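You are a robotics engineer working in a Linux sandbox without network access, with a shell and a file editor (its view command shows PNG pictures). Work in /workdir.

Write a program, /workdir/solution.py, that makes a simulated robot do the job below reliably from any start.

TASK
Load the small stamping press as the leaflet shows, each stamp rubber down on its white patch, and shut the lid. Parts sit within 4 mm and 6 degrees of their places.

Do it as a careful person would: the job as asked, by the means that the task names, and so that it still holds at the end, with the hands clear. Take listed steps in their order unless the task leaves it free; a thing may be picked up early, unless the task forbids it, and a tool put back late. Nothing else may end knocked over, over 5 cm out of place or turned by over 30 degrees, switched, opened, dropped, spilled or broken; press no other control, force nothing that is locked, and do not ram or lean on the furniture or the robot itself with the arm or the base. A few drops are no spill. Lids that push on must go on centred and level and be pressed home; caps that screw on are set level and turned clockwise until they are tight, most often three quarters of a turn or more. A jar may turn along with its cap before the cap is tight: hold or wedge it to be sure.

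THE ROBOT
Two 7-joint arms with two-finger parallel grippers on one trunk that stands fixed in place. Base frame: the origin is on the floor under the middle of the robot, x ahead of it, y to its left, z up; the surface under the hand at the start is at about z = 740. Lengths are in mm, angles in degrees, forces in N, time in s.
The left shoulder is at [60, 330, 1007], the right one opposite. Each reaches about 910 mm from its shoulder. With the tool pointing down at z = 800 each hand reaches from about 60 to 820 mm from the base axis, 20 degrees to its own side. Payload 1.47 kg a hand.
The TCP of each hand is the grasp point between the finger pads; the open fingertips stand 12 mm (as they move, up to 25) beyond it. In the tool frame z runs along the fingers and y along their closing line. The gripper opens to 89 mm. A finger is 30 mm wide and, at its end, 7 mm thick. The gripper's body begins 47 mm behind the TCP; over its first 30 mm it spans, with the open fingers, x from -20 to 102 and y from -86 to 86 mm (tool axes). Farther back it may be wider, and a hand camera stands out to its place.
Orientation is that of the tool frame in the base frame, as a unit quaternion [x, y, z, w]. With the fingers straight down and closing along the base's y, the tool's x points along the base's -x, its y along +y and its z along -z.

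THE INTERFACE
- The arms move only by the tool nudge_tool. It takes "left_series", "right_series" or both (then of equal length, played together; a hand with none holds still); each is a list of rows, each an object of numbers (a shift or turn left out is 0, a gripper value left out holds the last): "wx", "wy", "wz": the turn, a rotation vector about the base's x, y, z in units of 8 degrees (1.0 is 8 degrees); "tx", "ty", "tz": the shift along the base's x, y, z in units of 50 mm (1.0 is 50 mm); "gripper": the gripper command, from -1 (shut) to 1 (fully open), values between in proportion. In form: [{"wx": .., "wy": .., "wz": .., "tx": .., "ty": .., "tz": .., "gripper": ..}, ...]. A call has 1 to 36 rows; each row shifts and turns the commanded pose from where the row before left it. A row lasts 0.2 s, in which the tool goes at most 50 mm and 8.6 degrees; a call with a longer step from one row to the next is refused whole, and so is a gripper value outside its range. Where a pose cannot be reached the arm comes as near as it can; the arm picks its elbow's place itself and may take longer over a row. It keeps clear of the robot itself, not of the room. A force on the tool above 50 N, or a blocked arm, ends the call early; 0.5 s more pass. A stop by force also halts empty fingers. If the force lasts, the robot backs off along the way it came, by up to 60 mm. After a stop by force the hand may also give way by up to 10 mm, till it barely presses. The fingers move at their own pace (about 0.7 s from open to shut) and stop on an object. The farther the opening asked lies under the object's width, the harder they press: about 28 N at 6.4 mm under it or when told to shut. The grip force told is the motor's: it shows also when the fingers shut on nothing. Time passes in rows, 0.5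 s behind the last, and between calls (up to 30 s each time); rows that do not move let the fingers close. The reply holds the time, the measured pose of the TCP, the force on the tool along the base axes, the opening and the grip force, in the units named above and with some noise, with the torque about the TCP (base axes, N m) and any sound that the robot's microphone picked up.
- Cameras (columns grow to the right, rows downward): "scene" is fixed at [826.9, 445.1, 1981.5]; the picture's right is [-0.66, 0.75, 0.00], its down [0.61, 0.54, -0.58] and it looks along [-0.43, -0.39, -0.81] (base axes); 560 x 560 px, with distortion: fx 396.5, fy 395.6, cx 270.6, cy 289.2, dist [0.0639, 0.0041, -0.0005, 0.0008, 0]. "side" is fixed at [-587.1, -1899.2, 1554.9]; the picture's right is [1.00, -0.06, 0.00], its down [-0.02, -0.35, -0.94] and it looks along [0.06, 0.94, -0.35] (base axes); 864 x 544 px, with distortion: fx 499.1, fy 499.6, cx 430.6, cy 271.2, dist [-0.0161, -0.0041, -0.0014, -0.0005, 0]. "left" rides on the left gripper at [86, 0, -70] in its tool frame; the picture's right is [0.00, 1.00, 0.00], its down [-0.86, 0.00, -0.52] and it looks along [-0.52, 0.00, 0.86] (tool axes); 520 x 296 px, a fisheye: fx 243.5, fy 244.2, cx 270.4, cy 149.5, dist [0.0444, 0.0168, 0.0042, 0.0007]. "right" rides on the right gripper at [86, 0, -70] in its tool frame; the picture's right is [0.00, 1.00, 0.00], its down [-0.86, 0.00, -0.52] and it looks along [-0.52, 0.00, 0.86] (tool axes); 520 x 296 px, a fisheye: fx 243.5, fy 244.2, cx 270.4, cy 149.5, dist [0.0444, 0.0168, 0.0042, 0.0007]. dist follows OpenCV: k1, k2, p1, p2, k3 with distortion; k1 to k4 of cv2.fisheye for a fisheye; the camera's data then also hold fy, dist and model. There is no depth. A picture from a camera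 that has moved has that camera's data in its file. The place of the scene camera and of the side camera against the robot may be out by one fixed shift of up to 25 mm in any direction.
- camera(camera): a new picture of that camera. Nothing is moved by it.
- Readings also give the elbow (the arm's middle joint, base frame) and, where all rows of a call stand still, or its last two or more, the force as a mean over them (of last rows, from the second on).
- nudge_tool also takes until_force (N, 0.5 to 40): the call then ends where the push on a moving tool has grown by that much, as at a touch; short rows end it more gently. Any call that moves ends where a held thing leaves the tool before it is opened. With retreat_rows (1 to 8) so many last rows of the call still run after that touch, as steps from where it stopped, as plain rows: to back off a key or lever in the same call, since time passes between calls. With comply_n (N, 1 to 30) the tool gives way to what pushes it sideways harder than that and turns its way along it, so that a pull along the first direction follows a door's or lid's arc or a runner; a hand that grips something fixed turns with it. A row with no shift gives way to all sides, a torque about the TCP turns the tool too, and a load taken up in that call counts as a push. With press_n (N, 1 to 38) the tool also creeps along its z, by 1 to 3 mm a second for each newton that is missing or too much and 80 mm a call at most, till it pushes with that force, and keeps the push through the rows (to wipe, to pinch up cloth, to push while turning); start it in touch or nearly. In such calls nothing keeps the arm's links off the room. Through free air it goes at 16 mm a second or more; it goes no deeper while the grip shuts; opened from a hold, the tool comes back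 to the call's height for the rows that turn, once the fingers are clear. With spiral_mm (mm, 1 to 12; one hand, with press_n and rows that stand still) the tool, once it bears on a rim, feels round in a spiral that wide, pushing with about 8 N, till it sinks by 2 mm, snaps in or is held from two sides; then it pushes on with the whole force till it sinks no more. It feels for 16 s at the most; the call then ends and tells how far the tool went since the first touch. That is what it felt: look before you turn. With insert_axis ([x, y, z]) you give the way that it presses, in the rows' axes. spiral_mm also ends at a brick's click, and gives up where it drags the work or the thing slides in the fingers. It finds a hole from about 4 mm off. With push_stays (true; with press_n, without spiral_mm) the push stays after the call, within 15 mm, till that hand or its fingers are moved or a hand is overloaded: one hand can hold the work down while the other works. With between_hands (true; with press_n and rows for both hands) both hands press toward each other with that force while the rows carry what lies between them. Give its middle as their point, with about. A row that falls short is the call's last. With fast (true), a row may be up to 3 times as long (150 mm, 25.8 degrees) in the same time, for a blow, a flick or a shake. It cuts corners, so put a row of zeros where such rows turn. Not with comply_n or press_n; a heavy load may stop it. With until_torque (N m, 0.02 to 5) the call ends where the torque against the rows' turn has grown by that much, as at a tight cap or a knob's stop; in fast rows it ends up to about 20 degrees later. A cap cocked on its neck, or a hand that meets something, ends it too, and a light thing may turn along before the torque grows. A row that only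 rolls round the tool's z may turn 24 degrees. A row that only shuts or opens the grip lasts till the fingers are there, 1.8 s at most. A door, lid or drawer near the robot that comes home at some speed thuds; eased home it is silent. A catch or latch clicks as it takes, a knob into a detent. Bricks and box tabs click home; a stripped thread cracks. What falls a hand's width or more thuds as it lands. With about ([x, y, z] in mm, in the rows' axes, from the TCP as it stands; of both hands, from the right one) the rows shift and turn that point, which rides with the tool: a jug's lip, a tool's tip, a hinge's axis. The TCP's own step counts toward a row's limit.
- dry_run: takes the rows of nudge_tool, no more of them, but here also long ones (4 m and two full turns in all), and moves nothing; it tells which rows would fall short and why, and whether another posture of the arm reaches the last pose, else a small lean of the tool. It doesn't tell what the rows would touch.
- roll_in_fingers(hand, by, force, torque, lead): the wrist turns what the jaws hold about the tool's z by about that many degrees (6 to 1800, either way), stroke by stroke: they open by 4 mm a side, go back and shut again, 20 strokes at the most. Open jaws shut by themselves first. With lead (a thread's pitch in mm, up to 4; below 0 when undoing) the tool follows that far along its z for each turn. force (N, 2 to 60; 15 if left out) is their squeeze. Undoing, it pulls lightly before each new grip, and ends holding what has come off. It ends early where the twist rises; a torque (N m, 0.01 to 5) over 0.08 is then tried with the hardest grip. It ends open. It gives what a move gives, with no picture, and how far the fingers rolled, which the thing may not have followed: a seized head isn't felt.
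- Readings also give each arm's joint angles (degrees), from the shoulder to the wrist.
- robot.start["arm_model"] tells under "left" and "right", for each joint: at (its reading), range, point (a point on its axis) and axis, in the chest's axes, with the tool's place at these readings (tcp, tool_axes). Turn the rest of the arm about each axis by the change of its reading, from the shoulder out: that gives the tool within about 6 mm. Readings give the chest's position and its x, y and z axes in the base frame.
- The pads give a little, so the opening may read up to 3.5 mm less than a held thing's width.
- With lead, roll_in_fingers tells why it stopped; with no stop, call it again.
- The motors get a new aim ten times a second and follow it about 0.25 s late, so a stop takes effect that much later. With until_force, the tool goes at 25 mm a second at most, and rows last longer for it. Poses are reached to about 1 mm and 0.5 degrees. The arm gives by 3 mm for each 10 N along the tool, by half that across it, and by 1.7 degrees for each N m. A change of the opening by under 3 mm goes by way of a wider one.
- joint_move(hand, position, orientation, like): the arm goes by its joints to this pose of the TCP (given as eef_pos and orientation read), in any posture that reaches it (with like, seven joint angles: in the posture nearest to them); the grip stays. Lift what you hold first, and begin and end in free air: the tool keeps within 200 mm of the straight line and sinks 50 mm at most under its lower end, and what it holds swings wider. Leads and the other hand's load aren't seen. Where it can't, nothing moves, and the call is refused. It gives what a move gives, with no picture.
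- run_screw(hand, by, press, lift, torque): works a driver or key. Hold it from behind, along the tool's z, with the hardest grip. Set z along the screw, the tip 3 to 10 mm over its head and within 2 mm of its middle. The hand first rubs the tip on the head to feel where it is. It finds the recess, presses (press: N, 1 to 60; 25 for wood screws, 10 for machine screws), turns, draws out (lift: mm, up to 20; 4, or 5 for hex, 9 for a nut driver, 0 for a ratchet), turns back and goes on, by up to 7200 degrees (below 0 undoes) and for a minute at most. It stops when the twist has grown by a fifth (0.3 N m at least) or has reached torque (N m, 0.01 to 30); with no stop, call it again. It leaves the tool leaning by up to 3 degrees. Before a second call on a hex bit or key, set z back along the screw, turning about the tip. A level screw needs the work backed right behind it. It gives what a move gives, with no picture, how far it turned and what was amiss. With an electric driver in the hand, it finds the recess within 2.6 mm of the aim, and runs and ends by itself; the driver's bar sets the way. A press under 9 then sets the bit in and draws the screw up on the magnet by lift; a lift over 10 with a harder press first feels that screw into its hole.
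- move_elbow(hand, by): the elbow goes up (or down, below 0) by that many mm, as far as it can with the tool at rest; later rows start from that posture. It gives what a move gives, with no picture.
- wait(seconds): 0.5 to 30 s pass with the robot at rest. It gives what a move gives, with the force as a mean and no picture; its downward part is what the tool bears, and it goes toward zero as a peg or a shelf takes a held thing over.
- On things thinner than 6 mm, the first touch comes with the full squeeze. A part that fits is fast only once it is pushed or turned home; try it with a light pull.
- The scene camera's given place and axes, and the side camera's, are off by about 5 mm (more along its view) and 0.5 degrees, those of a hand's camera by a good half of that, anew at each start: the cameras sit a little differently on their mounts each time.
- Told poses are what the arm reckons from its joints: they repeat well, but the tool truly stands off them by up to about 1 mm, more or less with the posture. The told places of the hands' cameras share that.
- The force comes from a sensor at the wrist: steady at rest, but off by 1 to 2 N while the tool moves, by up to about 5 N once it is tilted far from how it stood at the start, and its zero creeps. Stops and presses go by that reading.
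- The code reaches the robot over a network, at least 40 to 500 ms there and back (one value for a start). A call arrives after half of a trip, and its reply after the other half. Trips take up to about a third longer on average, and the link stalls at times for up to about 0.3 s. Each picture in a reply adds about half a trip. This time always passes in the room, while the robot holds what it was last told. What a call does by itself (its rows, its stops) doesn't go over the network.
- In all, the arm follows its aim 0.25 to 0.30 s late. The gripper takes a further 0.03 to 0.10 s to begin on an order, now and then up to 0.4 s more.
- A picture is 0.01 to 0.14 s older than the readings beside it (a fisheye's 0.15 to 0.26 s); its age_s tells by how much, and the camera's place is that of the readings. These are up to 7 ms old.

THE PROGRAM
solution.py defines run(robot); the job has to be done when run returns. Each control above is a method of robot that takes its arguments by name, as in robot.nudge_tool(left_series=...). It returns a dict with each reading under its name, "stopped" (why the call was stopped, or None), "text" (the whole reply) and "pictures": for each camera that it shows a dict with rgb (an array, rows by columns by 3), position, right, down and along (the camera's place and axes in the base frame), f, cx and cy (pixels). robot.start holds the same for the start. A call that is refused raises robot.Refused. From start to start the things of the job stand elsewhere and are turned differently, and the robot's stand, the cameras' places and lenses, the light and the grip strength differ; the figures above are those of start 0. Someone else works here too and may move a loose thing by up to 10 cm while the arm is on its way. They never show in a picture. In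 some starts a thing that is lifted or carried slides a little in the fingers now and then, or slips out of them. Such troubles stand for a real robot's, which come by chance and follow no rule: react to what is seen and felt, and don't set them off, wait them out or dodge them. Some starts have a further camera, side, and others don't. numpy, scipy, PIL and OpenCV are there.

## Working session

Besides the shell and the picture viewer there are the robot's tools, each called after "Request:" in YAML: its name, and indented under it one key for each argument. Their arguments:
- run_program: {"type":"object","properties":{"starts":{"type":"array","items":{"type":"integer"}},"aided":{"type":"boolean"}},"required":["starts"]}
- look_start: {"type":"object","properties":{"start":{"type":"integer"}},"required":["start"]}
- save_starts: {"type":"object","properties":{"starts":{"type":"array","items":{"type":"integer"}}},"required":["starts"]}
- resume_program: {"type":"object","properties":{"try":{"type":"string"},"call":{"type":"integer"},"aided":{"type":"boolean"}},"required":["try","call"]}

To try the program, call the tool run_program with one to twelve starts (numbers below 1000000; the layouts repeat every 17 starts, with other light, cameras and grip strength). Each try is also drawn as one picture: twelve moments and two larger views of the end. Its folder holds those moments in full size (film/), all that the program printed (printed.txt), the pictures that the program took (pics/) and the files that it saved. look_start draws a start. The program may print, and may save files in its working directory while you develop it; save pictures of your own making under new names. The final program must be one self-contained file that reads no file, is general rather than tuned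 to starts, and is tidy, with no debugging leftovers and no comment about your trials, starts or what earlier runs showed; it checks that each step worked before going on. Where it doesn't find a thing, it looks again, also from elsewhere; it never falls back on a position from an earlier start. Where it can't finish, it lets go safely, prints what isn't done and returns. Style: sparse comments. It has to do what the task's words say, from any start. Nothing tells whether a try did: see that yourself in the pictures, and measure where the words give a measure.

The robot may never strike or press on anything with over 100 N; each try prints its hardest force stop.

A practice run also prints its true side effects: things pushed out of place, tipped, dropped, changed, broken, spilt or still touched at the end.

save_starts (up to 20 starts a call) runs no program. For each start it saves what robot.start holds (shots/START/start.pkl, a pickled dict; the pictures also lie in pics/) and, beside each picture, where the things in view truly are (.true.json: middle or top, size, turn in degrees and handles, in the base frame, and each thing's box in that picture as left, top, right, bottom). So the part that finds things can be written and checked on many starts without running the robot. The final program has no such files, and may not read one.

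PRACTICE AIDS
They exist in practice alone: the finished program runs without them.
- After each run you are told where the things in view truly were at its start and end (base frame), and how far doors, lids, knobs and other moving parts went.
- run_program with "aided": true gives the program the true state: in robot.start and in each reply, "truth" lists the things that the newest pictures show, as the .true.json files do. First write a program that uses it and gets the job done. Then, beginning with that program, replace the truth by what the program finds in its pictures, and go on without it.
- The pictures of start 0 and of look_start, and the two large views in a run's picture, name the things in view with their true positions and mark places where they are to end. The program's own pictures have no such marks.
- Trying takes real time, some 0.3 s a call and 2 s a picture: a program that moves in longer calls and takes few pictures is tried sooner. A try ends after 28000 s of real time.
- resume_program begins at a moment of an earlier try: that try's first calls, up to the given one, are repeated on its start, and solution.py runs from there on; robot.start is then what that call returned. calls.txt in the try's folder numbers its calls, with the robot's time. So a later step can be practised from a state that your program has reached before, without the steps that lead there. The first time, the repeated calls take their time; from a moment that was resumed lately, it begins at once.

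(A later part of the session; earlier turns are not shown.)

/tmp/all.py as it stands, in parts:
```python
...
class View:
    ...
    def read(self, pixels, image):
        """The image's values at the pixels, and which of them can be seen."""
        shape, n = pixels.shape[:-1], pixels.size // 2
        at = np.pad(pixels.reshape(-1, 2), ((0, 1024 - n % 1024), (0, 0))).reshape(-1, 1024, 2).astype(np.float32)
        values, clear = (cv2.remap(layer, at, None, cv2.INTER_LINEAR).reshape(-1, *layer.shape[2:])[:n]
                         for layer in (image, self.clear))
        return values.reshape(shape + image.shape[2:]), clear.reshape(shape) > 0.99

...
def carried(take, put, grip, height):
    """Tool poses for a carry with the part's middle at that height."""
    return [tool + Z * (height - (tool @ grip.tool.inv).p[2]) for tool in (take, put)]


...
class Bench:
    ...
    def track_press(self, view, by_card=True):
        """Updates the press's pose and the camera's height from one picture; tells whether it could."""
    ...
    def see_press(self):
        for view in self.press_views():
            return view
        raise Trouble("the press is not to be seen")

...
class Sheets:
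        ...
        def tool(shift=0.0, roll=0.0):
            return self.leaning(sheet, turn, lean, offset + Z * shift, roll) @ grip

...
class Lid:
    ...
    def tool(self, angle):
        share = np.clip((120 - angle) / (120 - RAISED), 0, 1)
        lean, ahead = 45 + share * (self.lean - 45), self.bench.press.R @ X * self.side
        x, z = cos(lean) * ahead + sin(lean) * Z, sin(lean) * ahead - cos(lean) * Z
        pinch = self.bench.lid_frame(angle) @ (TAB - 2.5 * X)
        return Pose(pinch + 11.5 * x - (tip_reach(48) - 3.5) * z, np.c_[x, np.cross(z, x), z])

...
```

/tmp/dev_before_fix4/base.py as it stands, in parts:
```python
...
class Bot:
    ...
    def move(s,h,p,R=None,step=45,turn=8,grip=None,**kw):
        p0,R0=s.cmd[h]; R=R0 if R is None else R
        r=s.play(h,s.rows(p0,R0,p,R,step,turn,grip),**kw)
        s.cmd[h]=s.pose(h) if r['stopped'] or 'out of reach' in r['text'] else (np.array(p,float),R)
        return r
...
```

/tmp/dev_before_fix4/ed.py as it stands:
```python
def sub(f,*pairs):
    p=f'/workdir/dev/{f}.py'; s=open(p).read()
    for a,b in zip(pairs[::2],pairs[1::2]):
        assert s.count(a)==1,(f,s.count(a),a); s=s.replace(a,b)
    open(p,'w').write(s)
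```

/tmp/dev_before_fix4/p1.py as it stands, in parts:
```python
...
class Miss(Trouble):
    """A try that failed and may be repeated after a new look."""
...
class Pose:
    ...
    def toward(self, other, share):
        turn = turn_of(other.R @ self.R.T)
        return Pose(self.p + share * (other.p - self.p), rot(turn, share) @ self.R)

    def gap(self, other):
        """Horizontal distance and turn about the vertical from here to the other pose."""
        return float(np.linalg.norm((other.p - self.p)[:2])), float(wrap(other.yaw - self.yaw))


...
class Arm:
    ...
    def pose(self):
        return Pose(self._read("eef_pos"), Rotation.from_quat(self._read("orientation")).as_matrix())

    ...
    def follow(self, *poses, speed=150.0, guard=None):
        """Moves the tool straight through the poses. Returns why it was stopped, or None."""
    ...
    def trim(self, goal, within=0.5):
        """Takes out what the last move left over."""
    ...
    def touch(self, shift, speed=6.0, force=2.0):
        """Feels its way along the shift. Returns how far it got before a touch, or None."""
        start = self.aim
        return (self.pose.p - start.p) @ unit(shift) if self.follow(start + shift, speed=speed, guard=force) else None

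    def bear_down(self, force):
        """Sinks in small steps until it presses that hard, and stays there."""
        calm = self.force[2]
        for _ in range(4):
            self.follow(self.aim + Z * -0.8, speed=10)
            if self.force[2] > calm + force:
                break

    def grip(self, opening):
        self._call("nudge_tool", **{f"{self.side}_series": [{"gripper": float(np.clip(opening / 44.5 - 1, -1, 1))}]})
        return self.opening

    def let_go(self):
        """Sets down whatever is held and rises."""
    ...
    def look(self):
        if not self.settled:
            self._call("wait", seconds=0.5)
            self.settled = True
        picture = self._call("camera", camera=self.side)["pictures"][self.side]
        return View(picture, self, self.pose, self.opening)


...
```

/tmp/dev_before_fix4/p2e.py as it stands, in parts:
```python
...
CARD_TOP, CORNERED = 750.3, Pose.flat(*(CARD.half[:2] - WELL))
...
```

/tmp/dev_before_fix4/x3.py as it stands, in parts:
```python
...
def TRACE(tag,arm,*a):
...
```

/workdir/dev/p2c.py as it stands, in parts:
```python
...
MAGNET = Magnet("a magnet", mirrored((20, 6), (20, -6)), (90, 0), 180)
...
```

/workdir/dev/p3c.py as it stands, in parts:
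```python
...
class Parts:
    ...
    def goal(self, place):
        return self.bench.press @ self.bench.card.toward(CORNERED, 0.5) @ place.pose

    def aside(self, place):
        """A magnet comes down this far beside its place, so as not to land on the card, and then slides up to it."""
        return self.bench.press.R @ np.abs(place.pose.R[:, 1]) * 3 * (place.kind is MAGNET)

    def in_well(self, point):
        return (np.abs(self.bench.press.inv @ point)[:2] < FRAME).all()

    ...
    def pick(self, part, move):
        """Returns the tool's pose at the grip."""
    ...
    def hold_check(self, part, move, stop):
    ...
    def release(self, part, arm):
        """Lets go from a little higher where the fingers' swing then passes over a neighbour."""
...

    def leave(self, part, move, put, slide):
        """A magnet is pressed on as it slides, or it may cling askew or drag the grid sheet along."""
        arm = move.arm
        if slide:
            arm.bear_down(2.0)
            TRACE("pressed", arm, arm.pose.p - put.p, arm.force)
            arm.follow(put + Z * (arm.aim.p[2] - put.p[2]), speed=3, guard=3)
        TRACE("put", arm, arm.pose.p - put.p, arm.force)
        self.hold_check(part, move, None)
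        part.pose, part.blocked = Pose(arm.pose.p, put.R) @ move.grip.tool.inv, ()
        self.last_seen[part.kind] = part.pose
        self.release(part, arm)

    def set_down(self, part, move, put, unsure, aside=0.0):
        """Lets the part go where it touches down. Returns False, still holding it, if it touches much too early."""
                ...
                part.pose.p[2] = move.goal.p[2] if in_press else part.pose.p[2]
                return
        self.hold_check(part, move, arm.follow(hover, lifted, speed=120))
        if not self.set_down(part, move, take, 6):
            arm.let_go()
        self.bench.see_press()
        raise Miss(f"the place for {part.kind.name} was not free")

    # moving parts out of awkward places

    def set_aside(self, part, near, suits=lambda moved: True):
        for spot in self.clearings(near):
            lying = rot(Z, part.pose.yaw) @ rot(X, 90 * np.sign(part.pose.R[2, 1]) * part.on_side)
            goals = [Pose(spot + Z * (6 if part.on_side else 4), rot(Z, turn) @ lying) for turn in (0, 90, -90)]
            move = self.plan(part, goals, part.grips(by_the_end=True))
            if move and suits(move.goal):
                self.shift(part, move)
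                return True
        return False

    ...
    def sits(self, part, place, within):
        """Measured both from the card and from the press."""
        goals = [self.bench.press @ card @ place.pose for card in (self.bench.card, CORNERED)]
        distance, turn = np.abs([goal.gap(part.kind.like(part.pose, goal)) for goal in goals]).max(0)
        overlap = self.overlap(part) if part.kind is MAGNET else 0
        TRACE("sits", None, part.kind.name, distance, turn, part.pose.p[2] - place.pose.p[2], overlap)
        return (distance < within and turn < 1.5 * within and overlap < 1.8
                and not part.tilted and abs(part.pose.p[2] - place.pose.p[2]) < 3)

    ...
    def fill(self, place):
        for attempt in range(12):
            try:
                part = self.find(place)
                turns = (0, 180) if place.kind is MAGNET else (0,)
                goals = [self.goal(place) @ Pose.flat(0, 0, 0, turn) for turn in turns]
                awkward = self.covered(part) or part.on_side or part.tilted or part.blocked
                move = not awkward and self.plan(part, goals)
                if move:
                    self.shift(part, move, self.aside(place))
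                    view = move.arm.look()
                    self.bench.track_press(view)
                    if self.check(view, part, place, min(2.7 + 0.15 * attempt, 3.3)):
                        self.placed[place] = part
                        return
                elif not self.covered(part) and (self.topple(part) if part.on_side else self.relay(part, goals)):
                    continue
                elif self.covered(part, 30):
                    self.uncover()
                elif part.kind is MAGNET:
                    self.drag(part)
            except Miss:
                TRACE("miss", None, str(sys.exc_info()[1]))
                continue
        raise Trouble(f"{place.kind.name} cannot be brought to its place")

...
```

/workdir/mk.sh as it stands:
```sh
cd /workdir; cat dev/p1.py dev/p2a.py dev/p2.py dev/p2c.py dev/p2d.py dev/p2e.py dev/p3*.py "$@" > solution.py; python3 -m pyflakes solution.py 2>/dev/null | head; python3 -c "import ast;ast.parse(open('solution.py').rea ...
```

```bash
cd /workdir && grep -n "CARD\b.*=\|WELL\b.*=\|FRAME.*=\|MAGNET =" dev/p2*.py | head -20; cat dev/p3.py; cat dev/x3.py; cat dev/magstat.py; cat dev/ed.py
```

```text
dev/p2.py:124:FRAME, WELL, RIM, FLOOR = vec(91, 115), vec(75, 99), 758.0, 744.0
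dev/p2.py:201:CARD = Sheet("the card", (57, 81, 0.5), 40, FLOOR + 5.5, lilac, grey)
dev/p2c.py:194:MAGNET = Magnet("a magnet", mirrored((20, 6), (20, -6)), (90, 0), 180)


# ---------------------------------------------------------------- the bench and the press

def camera_pose(eye, yaw, pitch):
    """The tool pose whose camera stands at the eye and looks down, toward yaw; pitch turns it further down."""
    R = rot(Z, yaw) @ rot(Y, pitch) @ DOWN
    return Pose(np.asarray(eye, float) - R @ CAMERA_AT, R)


def outward(arm, point, lean):
    """A turn that leans a hand over the point back toward its shoulder."""
    return rot(rot(Z, heading(point - arm.chain.shoulder)) @ Y, -lean)


def overlooks(arm, point, turn, height):
    away = heading(point - arm.chain.shoulder)
    eye = np.r_[point[:2], RIM + height] - rot(Z, away + turn) @ X * 0.3 * height
    return [camera_pose(eye + Z * rise - rot(Z, away) @ X * back, away + turn, 10)
            for rise in (0, 55) for back in (0, 40, 80, 120, 160)]


class Bench:
    """The two arms and what is known of the things around them."""

    def __init__(self, robot):
        state, self.room = dict(robot.start), {}
        self.left, self.right = (Arm(robot, side, state, self.room) for side in ("left", "right"))
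        self.left.other, self.right.other = self.right, self.left
        self.press, self.card, self.lid_angle = None, None, OPEN
        self.overview, self.placed = [], {}

    def arms_for(self, point):
        """The free arms, the handier one first."""
        return sorted((arm for arm in (self.left, self.right) if not arm.busy),
                      key=lambda arm: np.linalg.norm(point - arm.chain.shoulder) + 150 * arm.parked)

    def survey(self):
        views = [self.left.look(), self.right.look()]
        for view in views:
            view.arm.gain = measure_cast(view)
        self.room.update(wall=find_wall(views), leaflet=find_leaflet(views))
        self.room["holder"] = Box(Pose.flat(500, -400, 820), (400, 300, 80))
        try:
            self.left.park()
        except Trouble:
            self.right.park()
        for x, y, yaw in ((600, -170, -90), (600, -370, -90), (600, -600, 90), (580, 150, 90), (560, 400, -90)):
            arm = self.left if y > 0 else self.right
            if arm.reach(*(camera_pose((x - back, y, 1110 - y / 20), yaw, 12) for back in (0, 40, 80))):
                self.overview.append(arm.look())
        views += self.overview
        self.room["leaflet"] = find_leaflet(views)
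        if self.room["leaflet"] is None:
            raise Trouble("the leaflet is not to be seen")
        self.set_press(find_press(views))
        self.calibrate(self.left)
        self.calibrate(self.right)
        self.room["tray"] = find_tray([view for view in views if view.arm is self.left])

    def set_press(self, pose):
        if pose is None:
            raise Trouble("the press is not to be seen")
        before, self.press = self.press, Pose.flat(*pose.p[:2], 0, pose.yaw)
        for part in self.placed.values():
            part.pose = self.press @ before.inv @ part.pose
        self.room["press"] = Box(self.press @ Pose.flat(5, 0, 745), (97, 116, 20))
        self.room["lid"] = self.lid_boxes(self.lid_angle)[0]

    def lid_frame(self, angle):
        return self.press @ Pose(HINGE, rot(Y, angle))

    def lid_boxes(self, angle):
        """The lid's plate and its tab."""
        frame = self.lid_frame(angle)
        return Box(frame @ Pose.flat(-93, 0, 2), (94, 115, 2.5)), Box(frame @ Pose.flat(*TAB), TAB_HALF)

    def calibrate(self, arm):
        """Finds how the hand's camera sits from pictures of the press taken all round."""
        for _ in range(3):
            views = [arm.look() for turn, height in ((55, 200), (140, 270), (220, 200), (305, 270))
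                     if arm.reach(*overlooks(arm, self.press.p, turn, height))]
            pose, arm.mount = find_press(views), np.zeros(6)
            if pose is not None and len(views) > 2:
                pose, share = fit_marks(views, Pose.flat(*pose.p[:2], 0, pose.yaw), press_marks,
                                        (20, 20, 0, 0, 0, 5), (12, 8, 4, 2, 2), calibrate=True)
                self.set_press(pose)
                if share > 0.8:
                    return
        raise Trouble(f"the {arm.side} camera gets no steady view of the press")

    def print_marks(self, view, card, reach):
        """The stamps that are in their places and the white patches that are still free."""
        found = []
        for place in PLACES:
            part = self.placed.get(place)
            if place.kind is not MAGNET:
                where = (self.press @ self.card).inv @ part.pose if part else place.pose
                marks = place.kind.marks if part else place.kind.patch_marks
                found += [(where @ points, *rest) for points, *rest in marks(view, card @ where, reach)]
        return found

    def all_marks(self, view, press, reach):
        inside = self.print_marks(view, press @ self.card, reach) if self.card else []
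        return press_marks(view, press, reach) + [(self.card @ points, *rest) for points, *rest in inside]

    def track_press(self, view, by_card=True):
        """Updates the press's pose and the camera's height from one picture; tells whether it could."""
        for fresh, marks in itertools.product((False, True), [self.all_marks] * by_card + [press_marks]):
            pose = find_press([view]) if fresh else self.press
            if pose is not None:
                pose, share = fit_marks([view], Pose.flat(*pose.p[:2], 0, pose.yaw), marks,
                                        (10, 10, 1.5, 0, 0, 4), (10, 6, 3, 2) if fresh else (6, 3, 2))
                TRACE("track", view.arm, fresh, share, *self.press.gap(pose))
                if share > (0.7 if fresh else 0.45 + 0.05 * self.press.gap(pose)[0]):
                    view.told += -Z * pose.p[2]
                    self.set_press(pose)
                    return True
        return False

    def look_over(self, point, turn, height):
        for arm in self.arms_for(point):
            if arm.reach(*overlooks(arm, point, turn, height)):
                return arm.look()
        return None

    def press_views(self, by_card=True):
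        for turn, height in ((180, 220), (100, 200), (260, 240), (140, 340), (20, 300), (220, 180), (60, 180)):
            view = self.look_over(self.press.p, turn, height)
            if view is not None and self.track_press(view, by_card):
                yield view

    def see_press(self):
        for view in self.press_views():
            return view
        raise Trouble("the press is not to be seen")

    def see_card(self):
        """Measures the card in the press by its white patches and its stamps. Returns the view."""
        for view in self.press_views(by_card=False):
            for shift in sorted(itertools.product(range(-20, 61, 10), repeat=2), key=np.linalg.norm):
                pose, share = fit_marks([view], self.press @ (CORNERED + vec(*shift, 0)), self.print_marks,
                                        (10, 10, 0, 0, 0, 6), (10, 6, 3, 2))
                if share > 0.55:
                    self.card = self.press.inv @ pose
                    TRACE("see card", view.arm, self.card.p - CORNERED.p, self.card.yaw, share)
                    return view
        raise Trouble("the card's print is not to be seen in the press")

    def rest_finger(self, point, height, opening=0):
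        """Sets the fingertips down on a point in the press frame. Returns the arm and the height that it felt."""
        point = self.press @ vec(*point[:2], height)
        for sideways, lean, arm, turn in itertools.product((0, 90), (0, 20, 35, 50), self.arms_for(point), (180, 0)):
            R = outward(arm, point, lean) @ rot(Z, heading(point - arm.chain.shoulder) + turn + sideways) @ DOWN
            tool = Pose(point - R @ lowest_corner(R, opening), R)
            plan = arm.plan([tool + Z * 40, tool], opening)
            if plan and plan[0] < 3:
                arm.grip(opening)
                arm.travel(tool + Z * 40, plan[1])
                if not arm.follow(tool + Z * 12, speed=20, guard=2):
                    arm.touch(-Z * 18, speed=5)
                return arm, height + arm.pose.p[2] - tool.p[2]
        raise Trouble("the fingertips find no way there")

    def feel(self, point, height):
        arm, felt = self.rest_finger(point, height)
        arm.follow(arm.aim + Z * 40)
        TRACE("feel", arm, point, felt - height)
        return felt - height

    def slide(self, point, height, shift, turn=0.0, opening=0):
        """Draws what lies there along under the fingertips."""
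        arm, _ = self.rest_finger(point, height, opening)
        tip, R = lowest_corner(arm.aim.R, opening), rot(Z, turn) @ arm.aim.R
        arm.wipe(Pose(arm.aim @ tip + self.press.R @ shift - R @ tip, R), 4.5)
        TRACE("slide", arm, shift, arm.force)
        arm.follow(arm.aim + Z * 40)


# ---------------------------------------------------------------- the sheets

ENTRY, ROLL = vec(20, 14, 0), 6.0


class Sheets:
    def __init__(self, bench):
        self.bench, self.arm, self.room = bench, bench.right, bench.room
        self.standing, self.holder = [PAD, GRID, CARD], Pose.flat(600, -320, SLOT, 90)
        for sheet in self.standing:
            if self.spot([view for view in bench.overview if view.arm is self.arm], sheet):
                break

    def load(self, sheet):
        """A sheet that slips and is not back in its holder is looked for on the press."""
        pose = self.see(sheet)
        if pose is None:
            raise Trouble(f"{sheet.name} is not to be seen in its holder")
        for attempt in range(4):
            box = self.room.pop(sheet)
            try:
                self.lay(sheet, *self.take(sheet, pose))
                break
            except Miss:
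                TRACE("miss", self.arm, str(sys.exc_info()[1]))
                if attempt == 3:
                    raise
            self.room[sheet] = box
            pose = self.see(sheet)
            if pose is None:
                del self.room[sheet]
                break
        self.standing.remove(sheet)
        if sheet is CARD:
            self.corner_card()
        else:
            self.seat(sheet)

    def spot(self, views, sheet):
        """One sheet tells where the holder and the other sheets stand."""
        pose = find_sheet(views, sheet, views[1].camera().p) if len(views) > 2 else None
        if pose is not None:
            front = pose.R[:, 2] * np.sign(pose.R[1, 2])
            self.holder = Pose.flat(*(pose.p - front * sheet.slot)[:2], SLOT, heading(front))
            self.room["holder"] = Box(self.holder + Z * 10, (58, 108, 17))
            for other in self.standing:
                middle = self.holder @ Pose.flat(other.slot, 0, other.half[0])
                self.room[other] = Box(middle, np.add(other.half[::-1], 2))
        return pose

    def see(self, sheet):
        """Looks at the sheet's upper edge from the front, from above and from behind."""
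        asides = [(0, 250), (80, 230), (-80, 230), (160, 250), (-160, 250), (0, 210)]
        aside, height = 0, 190
        for _ in range(10):
            top, front = self.holder @ vec(sheet.slot + aside, 0, 2 * sheet.half[0]), self.holder.R[:, 0]
            views = [self.arm.look() for ahead in (0.55, 0.0, -0.45)
                     if self.arm.reach(*(camera_pose(top + (front * ahead + Z) * (height - back / 4) - X * back,
                                                     heading(-front * sense), 20 - 36 * ahead * sense)
                                         for sense in (1, -1) for back in (0, 40, 80, 120)))]
            pose = self.spot(views, sheet)
            if pose is not None and np.linalg.norm((pose.p - top)[:2]) < 25:
                return pose
            if pose is None and not asides:
                break
            aside, height = asides.pop(0) if pose is None else (0, 190)
        return None

    def leaning(self, sheet, turn, angle, offset, roll=0.0):
        """The sheet with its lowest corner that far from a corner of the well, raised by the angle about its foot."""
        corner = Pose(np.r_[-WELL, sheet.rest] + offset, rot(X, roll) @ rot(Y, -angle))
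        return self.bench.press @ Pose.flat(0, 0, 0, turn) @ corner @ Pose.flat(*sheet.half)

    def ladder(self, sheet, turn, lean, grip, offset):
        """Tool poses that let the sheet's upper edge down on the lower one of the opened fingers."""
        first = self.leaning(sheet, turn, lean, offset)
        up, across = first.R[:, 0], first.R[:, 2]
        above = (sheet.rest + 2 if sheet is CARD else RIM + 2 if turn else LID_TOP + 1) + 7 * cos(lean) + 8 * sin(lean)
        last = np.degrees(np.arcsin((above - sheet.rest) / (2 * sheet.half[0])))
        poses = []
        for share in np.linspace(0, 1, 6):
            angle = lean - 10 + share * (last - lean + 10)
            edge = self.leaning(sheet, turn, angle, offset) @ (sheet.half[0], grip.p[1], -sheet.half[2])
            poses.append(Pose(edge + up * (tip_reach(50) - 24 + 16 * share) + across * 25, (first @ grip).R))
        away = poses[-1] + unit(up * (1, 1, 0)) * 16
        return poses + [away, away + Z * 40]

    def plan(self, sheet, pose):
        """Where the reach is short, the sheet is held off its middle or drawn nearer along its slot as it rises."""
        options, nearer = [], pose.R[:, 1] * -np.sign(pose.R[0, 1])
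        rise = max([2 * other.half[0] for other in self.standing if other is not sheet] + [45]) + 20
        for aside, back in itertools.product((0, 25, -25, 50, -50), (0, 90)):
            for sense in (1, -1):
                grip = Pose(vec(sheet.half[0] + tip_reach(0) - 26, aside, 0), np.c_[sense * Y, -sense * Z, -X])
                take = [pose @ grip + shift for shift in (Z * 45, 0, Z * 45, Z * rise + nearer * back)]
                taking = self.arm.plan(take, 24)
                for turn, lean in itertools.product((0,) if sheet is CARD else (0, 180), (50, 60, 70, 78, 86)):
                    lay = [self.leaning(sheet, turn, lean, ENTRY + Z * 60, ROLL) @ grip,
                           self.leaning(sheet, turn, lean, 0) @ grip]
                    laying = taking and self.arm.plan(lay + self.ladder(sheet, turn, lean, grip, 0), 50)
                    if laying:
                        cost = taking[0] + laying[0] + turn / 60 + (lean - 50) / 10 + 2 * (lean > 80)
                        options.append((cost, grip, take, taking[1], turn, lean, laying[1]))
            if options:
                return min(options, key=lambda option: option[0])[1:]
        raise Trouble(f"{sheet.name} cannot be brought to the press")

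    def take(self, sheet, pose):
        """Draws the sheet out of its holder and brings it over the press."""
        arm = self.arm
        grip, (above, on, *out), take_q, turn, lean, lay_q = self.plan(sheet, pose)
        arm.grip(24)
        arm.travel(above, take_q)
        arm.trim(above)
        stop = arm.follow(on, speed=25, guard=3)
        if not stop:
            arm.trim(on)
            arm.grip(0)
        TRACE("pinch", arm, stop)
        if stop or arm.opening < sheet.half[2] or arm.follow(on + Z * 30, speed=25, guard=10):
            arm.grip(24)
            arm.follow(above + Z * 20, speed=25)
            raise Miss(f"the fingers got no hold of {sheet.name}")
        arm.follow(*out, speed=100)
        arm.loaded = arm.opening > sheet.half[2]
        TRACE("out", arm)
        if arm.loaded:
            load = [np.r_[grip.inv @ (vec(x, y, 0) * sheet.half), 10]
                    for x in np.linspace(-1, 1, 5) for y in np.linspace(-1, 1, 7)]
            arm.travel(self.leaning(sheet, turn, lean, ENTRY + Z * 60, ROLL) @ grip, lay_q, load)
            self.bench.track_press(arm.look())
            TRACE("hover", arm)
        self.hold_check(sheet)
        return grip, turn, lean

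    def hold_check(self, sheet):
        if self.arm.opening <= sheet.half[2]:
            self.arm.loaded = False
            self.arm.let_go()
            raise Miss(f"{sheet.name} slipped from the fingers")

    def lay(self, sheet, grip, turn, lean):
        """Feels for the well's side, floor and end with the sheet's foot, then lets it down.
        A thin sheet may give way in the fingers unfelt; the picture's measures hold then."""
        def tool(shift=0.0, roll=0.0):
            return self.leaning(sheet, turn, lean, offset + Z * shift, roll) @ grip

        arm, well = self.arm, self.bench.press.R @ rot(Z, turn)
        offset = ENTRY + Z * (RIM - 7 - sheet.rest)
        arm.follow(tool(28, ROLL), speed=60)
        arm.trim(tool(28, ROLL))
        self.hold_check(sheet)
        calm = arm.force
        if arm.follow(tool(0, ROLL), speed=8, guard=2):
            grip += X * (arm.pose.p[2] - tool(-offset[2], ROLL).p[2]) / sin(lean)
            TRACE("slid", arm, grip.p)
            arm.follow(tool(0, ROLL), speed=10)
        self.hold_check(sheet)
        side = arm.touch(well @ -Y * 2 * ENTRY[1], speed=3, force=1.5)
        TRACE("side", arm, side)
        offset[1] -= 0 if side is None else side - 1.2
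        arm.follow(tool(), speed=8, guard=4)
        for _ in range(3):
            pushed = (arm.force - calm) @ well[:, 1]
            TRACE("pushed", arm, pushed)
            if abs(pushed) > 1:
                offset[1] += 0.7 * np.sign(pushed)
                arm.follow(tool(), speed=10)
        depth = arm.touch(-Z * (offset[2] + 10), speed=4, force=3)
        self.hold_check(sheet)
        TRACE("floor", arm, depth and depth - offset[2])
        offset[2] -= (offset[2] if depth is None else depth) - 1.5
        arm.follow(tool(), speed=10)
        run = arm.touch(well @ -X * 23, speed=3, force=1.5)
        offset -= (23 if run is None else run - 0.5, 0, 1)
        arm.follow(tool(), speed=10)
        arm.grip(50)
        arm.loaded = False
        *rungs, away, up = self.ladder(sheet, turn, lean, grip, offset * (0, 1, 0))
        if not arm.follow(*rungs, speed=25, guard=4):
            arm.touch(well @ -X * (2 + 2 * sheet.half[2]), speed=3, force=1.5)
            TRACE("ladder", arm, run)
            arm.follow(away, up, speed=25, guard=4)
        TRACE("ladder", arm)
        arm.let_go()

    def square_up(self, sheet):
        """Draws a sheet that lies on the rim over the well. Tells whether it saw one."""
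        views = [self.bench.look_over(self.bench.press.p, turn, 250) for turn in (180, 100, 260)]
        pose = find_fallen([view for view in views if view], sheet, self.bench.press)
        TRACE("fallen", self.arm, pose and (pose.p, pose.yaw, pose.R[2]))
        if pose is not None:
            point = pose.p * (0.5, 0.5, 1)
            self.bench.slide(point, point[2] + sheet.half[2], (pose.inv @ point - point) * (1, 1, 0), -pose.yaw, 50)
        return pose is not None

    def seat(self, sheet):
        top = sheet.rest + 2 * sheet.half[2]
        for _ in range(8):
            view = self.bench.see_press()
            dark, seen = view.sample(self.bench.press @ plane((0, 0), WELL - 15, 4, top), 1 - lit_grey(view))
            proud = self.bench.feel(vec(0, 0), top)
            if proud < -3.3 if sheet is PAD else dark[seen].mean() > 0.5:
                raise Trouble(f"{sheet.name} is not in the well")
            if proud < 2.5:
                return
            if proud < 0.7 * (RIM - sheet.rest) or not self.square_up(sheet):
                high = max((X, -X, Y, -Y), key=lambda side: self.bench.feel(side[:2] * (WELL - 25), top))
                self.bench.slide(high[:2] * (WELL - 25), top, -20 * high)
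        raise Trouble(f"{sheet.name} does not lie flat in the well")

    def corner_card(self, within=1.2):
        """A card on the rim is first drawn to the middle, and one that lies askew is straightened on one wall."""
        for attempt in range(8):
            self.bench.see_card()
            card = self.bench.card
            distance, turn = card.gap(CORNERED)
            TRACE("card", self.arm, card.p, card.yaw)
            if distance < within + 0.2 * attempt and abs(turn) < 1 + 0.1 * attempt:
                return
            on_rim = not self.bench.placed and (np.abs(Box(card, CARD.half).corners()[:, :2]) > WELL + 2.5).any()
            shift = -card.p if on_rim else np.minimum(CORNERED.p - card.p, -0.3) * (1, abs(turn) < 2.5, 0)
            beyond = 4 if on_rim else 6 + min(abs(turn), 8)
            self.bench.slide(card.p, CARD_TOP, shift + unit(shift) * beyond, turn, 50)
        raise Trouble("the card does not stay in the corner")


import pickle, traceback, sys
OUT=open('trace.txt','w')
def say(*a): print(*a,file=OUT,flush=True)
LOG=[]; WATCH=['']; B=[None]; SEEN={}; EV=[]
_look=Arm.look
def look(self):
    v=_look(self); b=B[0]
    LOG.append(dict(tag=traceback.extract_stack(limit=3)[1].name,t=self.state['t'],side=self.side,pic=self.state['pictures'][self.side],tool=(v.tool.p,v.tool.R),opening=v.opening,truth=self.state.get('truth'),extra=(self.mount.copy(),self.gain.copy()),press=b.press and (b.press.p,b.press.R),card=b.card and (b.card.p,b.card.R)))
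    return v
Arm.look=look
_call=Arm._call
def call(self,control,**a):
    try: r=_call(self,control,**a)
    except self.robot.Refused as e:
        say('REFUSED',control,str(e)[:150]); raise
    for w in ('heard','leant'):
        for l in r['text'].split('\n'):
            if w in l: say(f"{self.state['t']:.0f} NOTE",control,l[:100])
    if r['stopped'] and 'until_force' not in a: say(f"{self.state['t']:.0f} STOP",control,r['stopped'][:120])
    return r
Arm._call=call
np.set_printoptions(suppress=True,precision=1,linewidth=200)
def fmt(x):
    if isinstance(x,(float,np.floating)): return f'{x:.2f}' if abs(x)<1 else f'{x:.1f}'
    if isinstance(x,str): return x[:50]
    if isinstance(x,tuple): return ' '.join(fmt(y) for y in x)
    return str(x)
def TRACE(tag,arm,*a):
    if tag=='start': B[0]=arm; return
    st=B[0].left.state; out=''
    if arm: out=f" {arm.side[0]} o{arm.opening}"
    if tag in ('pinch','out','hover','side','floor','ladder','card','slide','held','put','lost','sits','swing') and st.get('truth'):
        pr=[t for t in st['truth'] if 'stamping press' in t['name']]
        P=Pose.flat(*pr[0]['centre'][:2],0,pr[0]['yaw'])@Pose.flat(-3.5,0) if pr else B[0].press
        for t in st['truth']:
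            if 'size' not in t: continue
            key=(t['name'],tuple(t['centre']))
            if key not in SEEN and len(SEEN) and 'board' not in t['name']:
                if tag in('held','hover','out','pinch','put') and arm and 'press' not in t['name']: out+=f" |{t['name'][:6]} hand{arm.pose.inv@vec(*t['centre'])} y{wrap(t['yaw']-arm.pose.yaw,180):.0f} t{t['tilt']}"
                else: out+=f" |{t['name'][:6]} {P.inv@vec(*t['centre'])} y{wrap(t['yaw']-P.yaw):.0f} t{t['tilt']}"
        for t in st['truth']: SEEN[(t['name'],tuple(t['centre']))]=1
    if tag in ('miss','lost','slid'): EV.append(f"{st['t']:.0f}{tag}")
    say(f"{st['t']:.0f} {tag}",*[fmt(x) for x in a],out)
_run=run
def judge(robot):
    T={}
    for e in LOG[-1:]+[dict(truth=robot.camera(camera='scene').get('truth'))]:
        T={}
        for t in e['truth'] or []: 'size' in t and T.setdefault((t['name'],tuple(t['centre'])),t)
        lid=[t['now'] for t in e['truth'] or [] if 'now' in t]
    T=list(T.values()); pr=[t for t in T if 'stamping press' in t['name']]
    if not pr: return ''
    P=Pose.flat(*pr[0]['centre'][:2],0,B[0].press.yaw)@Pose.flat(-3.5,0); out=[]
    for n,goal,sym,tl in [('foam',Pose.flat(0,0,746),180,None),('grid',Pose.flat(0,0,749),180,0),('lilac',CORNERED+Z*750,360,0)]+[('teal' if pl.kind is MAGNET else pl.kind.name.split()[1],CORNERED@pl.pose@Pose.flat(0,1.53*(pl.kind is STAR),0,180),180 if pl.kind is MAGNET else 360,0 if pl.kind is MAGNET else 180) for pl in PLACES]:
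        g=P@goal; c=[t for t in T if n in t['name']]
        if not c: out.append(n[:2]+'?'); continue
        t=min(c,key=lambda t:np.linalg.norm(g.p-t['centre'])); d=np.linalg.norm(g.p-t['centre']); a=wrap(t['yaw']-g.yaw,sym)
        out.append(f"{n[:2]}{d:.1f}"+(f"/y{a:.0f}" if abs(a)>2 else '')+(f"/t{t['tilt']}" if tl is not None and abs(t['tilt']-tl)>1 else ''))
    return ' '.join(out)+f' lid{lid}'
def run(robot):
    try: _run(robot)
    finally:
        pickle.dump(dict(log=LOG,truth=robot.start.get('truth') or []),open('log.pkl','wb'))
        b=B[0]; r=judge(robot) if robot.start.get('truth') and b.press else ''
        print(r,' '.join(EV[:12])); say('END',r)
import glob,re,sys
for run in sys.argv[1:]:
    n=0; jumps=[]; starts=0
    for f in sorted(glob.glob(f'/workdir/runs/{run}_start*/trace.txt')):
        L=open(f).read().split('\n'); starts+=1
        for i,l in enumerate(L):
            if 'release a magnet' in l and i+1<len(L) and ' track ' in L[i+1] and ('sits' in ''.join(L[i+2:i+4])):
                n+=1; j=float(L[i+1].split()[4])
                put=[x for x in L[i-3:i] if ' put ' in x or 'landed' in x]
                if j>1.4: jumps.append((f.split('start')[1][:-10],l.split()[0],j,[re.sub(r'  [lr] o.*','',x) for x in put]))
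    print(run,starts,'placements',n,'jumps',len(jumps))
    for j in jumps: print('   ',j)
def sub(f,*pairs):
    p=f'/workdir/dev/{f}.py'; s=open(p).read()
    for a,b in zip(pairs[::2],pairs[1::2]):
        assert s.count(a)==1,(f,s.count(a),a); s=s.replace(a,b)
    open(p,'w').write(s)
```

```bash
cd /workdir && cp -r dev /tmp/dev_before_planF && python3 - <<'E'
exec(open('dev/ed.py').read())
s=open('dev/p3c.py').read()
a=s.index("    def leave(self"); b=s.index("    # moving parts out of awkward places")
new='''    def set_down(self, part, move, put, unsure):
        """Lets the part go where it touches down. Returns False, still holding it, if it touches much too early.
        A magnet is let go just over the grid sheet: it jolts all the sheets if it snaps on while it is held."""
        arm = move.arm
        if arm.follow(put + Z * unsure, speed=15, guard=2) and arm.opening > move.grip.width - 5:
            return False
        if part.kind is MAGNET and self.in_well(put.p):
            arm.follow(put + Z * 4, speed=10, guard=2)
        else:
            for force in (1.5, 2.5, 3.5):
                arm.touch(Z * (put.p[2] - 5 - arm.aim.p[2]), speed=3, force=force)
                if arm.pose.p[2] < put.p[2] + 1.2:
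                    break
        TRACE("put", arm, arm.pose.p - put.p, arm.force)
        self.hold_check(part, move, None)
        part.pose, part.blocked = Pose(arm.pose.p, put.R) @ move.grip.tool.inv, ()
        self.last_seen[part.kind] = part.pose
        self.release(part, arm)
        return True

    def shift(self, part, move):
        """Within the well, one picture places both the part and the press, so that its errors cancel."""
        arm, grip, in_press = move.arm, move.grip, self.in_well(move.goal.p)
        relative, brought = self.bench.press.inv @ move.goal, not self.in_well(part.pose.p)
        take, put = self.pick(part, move), move.goal @ grip.tool
        lifted, hover = carried(take, put, grip, move.height)
        self.hold_check(part, move, arm.follow(take + Z * 8, speed=20, guard=15))
        self.hold_check(part, move, arm.follow(lifted, hover, speed=120))
        free = True
        if in_press:
            if brought:
                free = self.bench.track_press(arm.look()) and move.goal.gap(self.bench.press @ relative)[0] < 15
            TRACE("hover", arm, free)
            put = self.bench.press @ relative @ grip.tool
        if free:
            self.hold_check(part, move, arm.follow(put + Z * 20, speed=40))
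            arm.trim(put + Z * 20)
            if self.set_down(part, move, put, 6 if in_press else 14):
                part.pose.p[2] = move.goal.p[2] if in_press else part.pose.p[2]
                return
        self.hold_check(part, move, arm.follow(hover, lifted, speed=120))
        if not self.set_down(part, move, take, 6):
            arm.let_go()
        self.bench.see_press()
        raise Miss(f"the place for {part.kind.name} was not free")

'''
open('dev/p3c.py','w').write(s[:a]+new+s[b:])
sub('p3c','''        return self.bench.press @ self.bench.card.toward(CORNERED, 0.5) @ place.pose

    def aside(self, place):
        """A magnet comes down this far beside its place, so as not to land on the card, and then slides up to it."""
        return self.bench.press.R @ np.abs(place.pose.R[:, 1]) * 3 * (place.kind is MAGNET)
''','''        """A magnet keeps a little off the card, so as not to land on its edge."""
        aside = np.abs(place.pose.R[:, 1]) * 1.4 * (place.kind is MAGNET)
        return self.bench.press @ self.bench.card.toward(CORNERED, 0.5) @ (place.pose + aside)
''',
'self.shift(part, move, self.aside(place))','self.shift(part, move)',
'overlap < 1.8','overlap < 0.8')
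s=open('dev/p1.py').read()
a=s.index("    def bear_down"); b=s.index("    def grip(self, opening)")
open('dev/p1.py','w').write(s[:a]+s[b:])
E
sh mk.sh dev/x3.py; wc -l solution.py
```

```text
2261 solution.py
```

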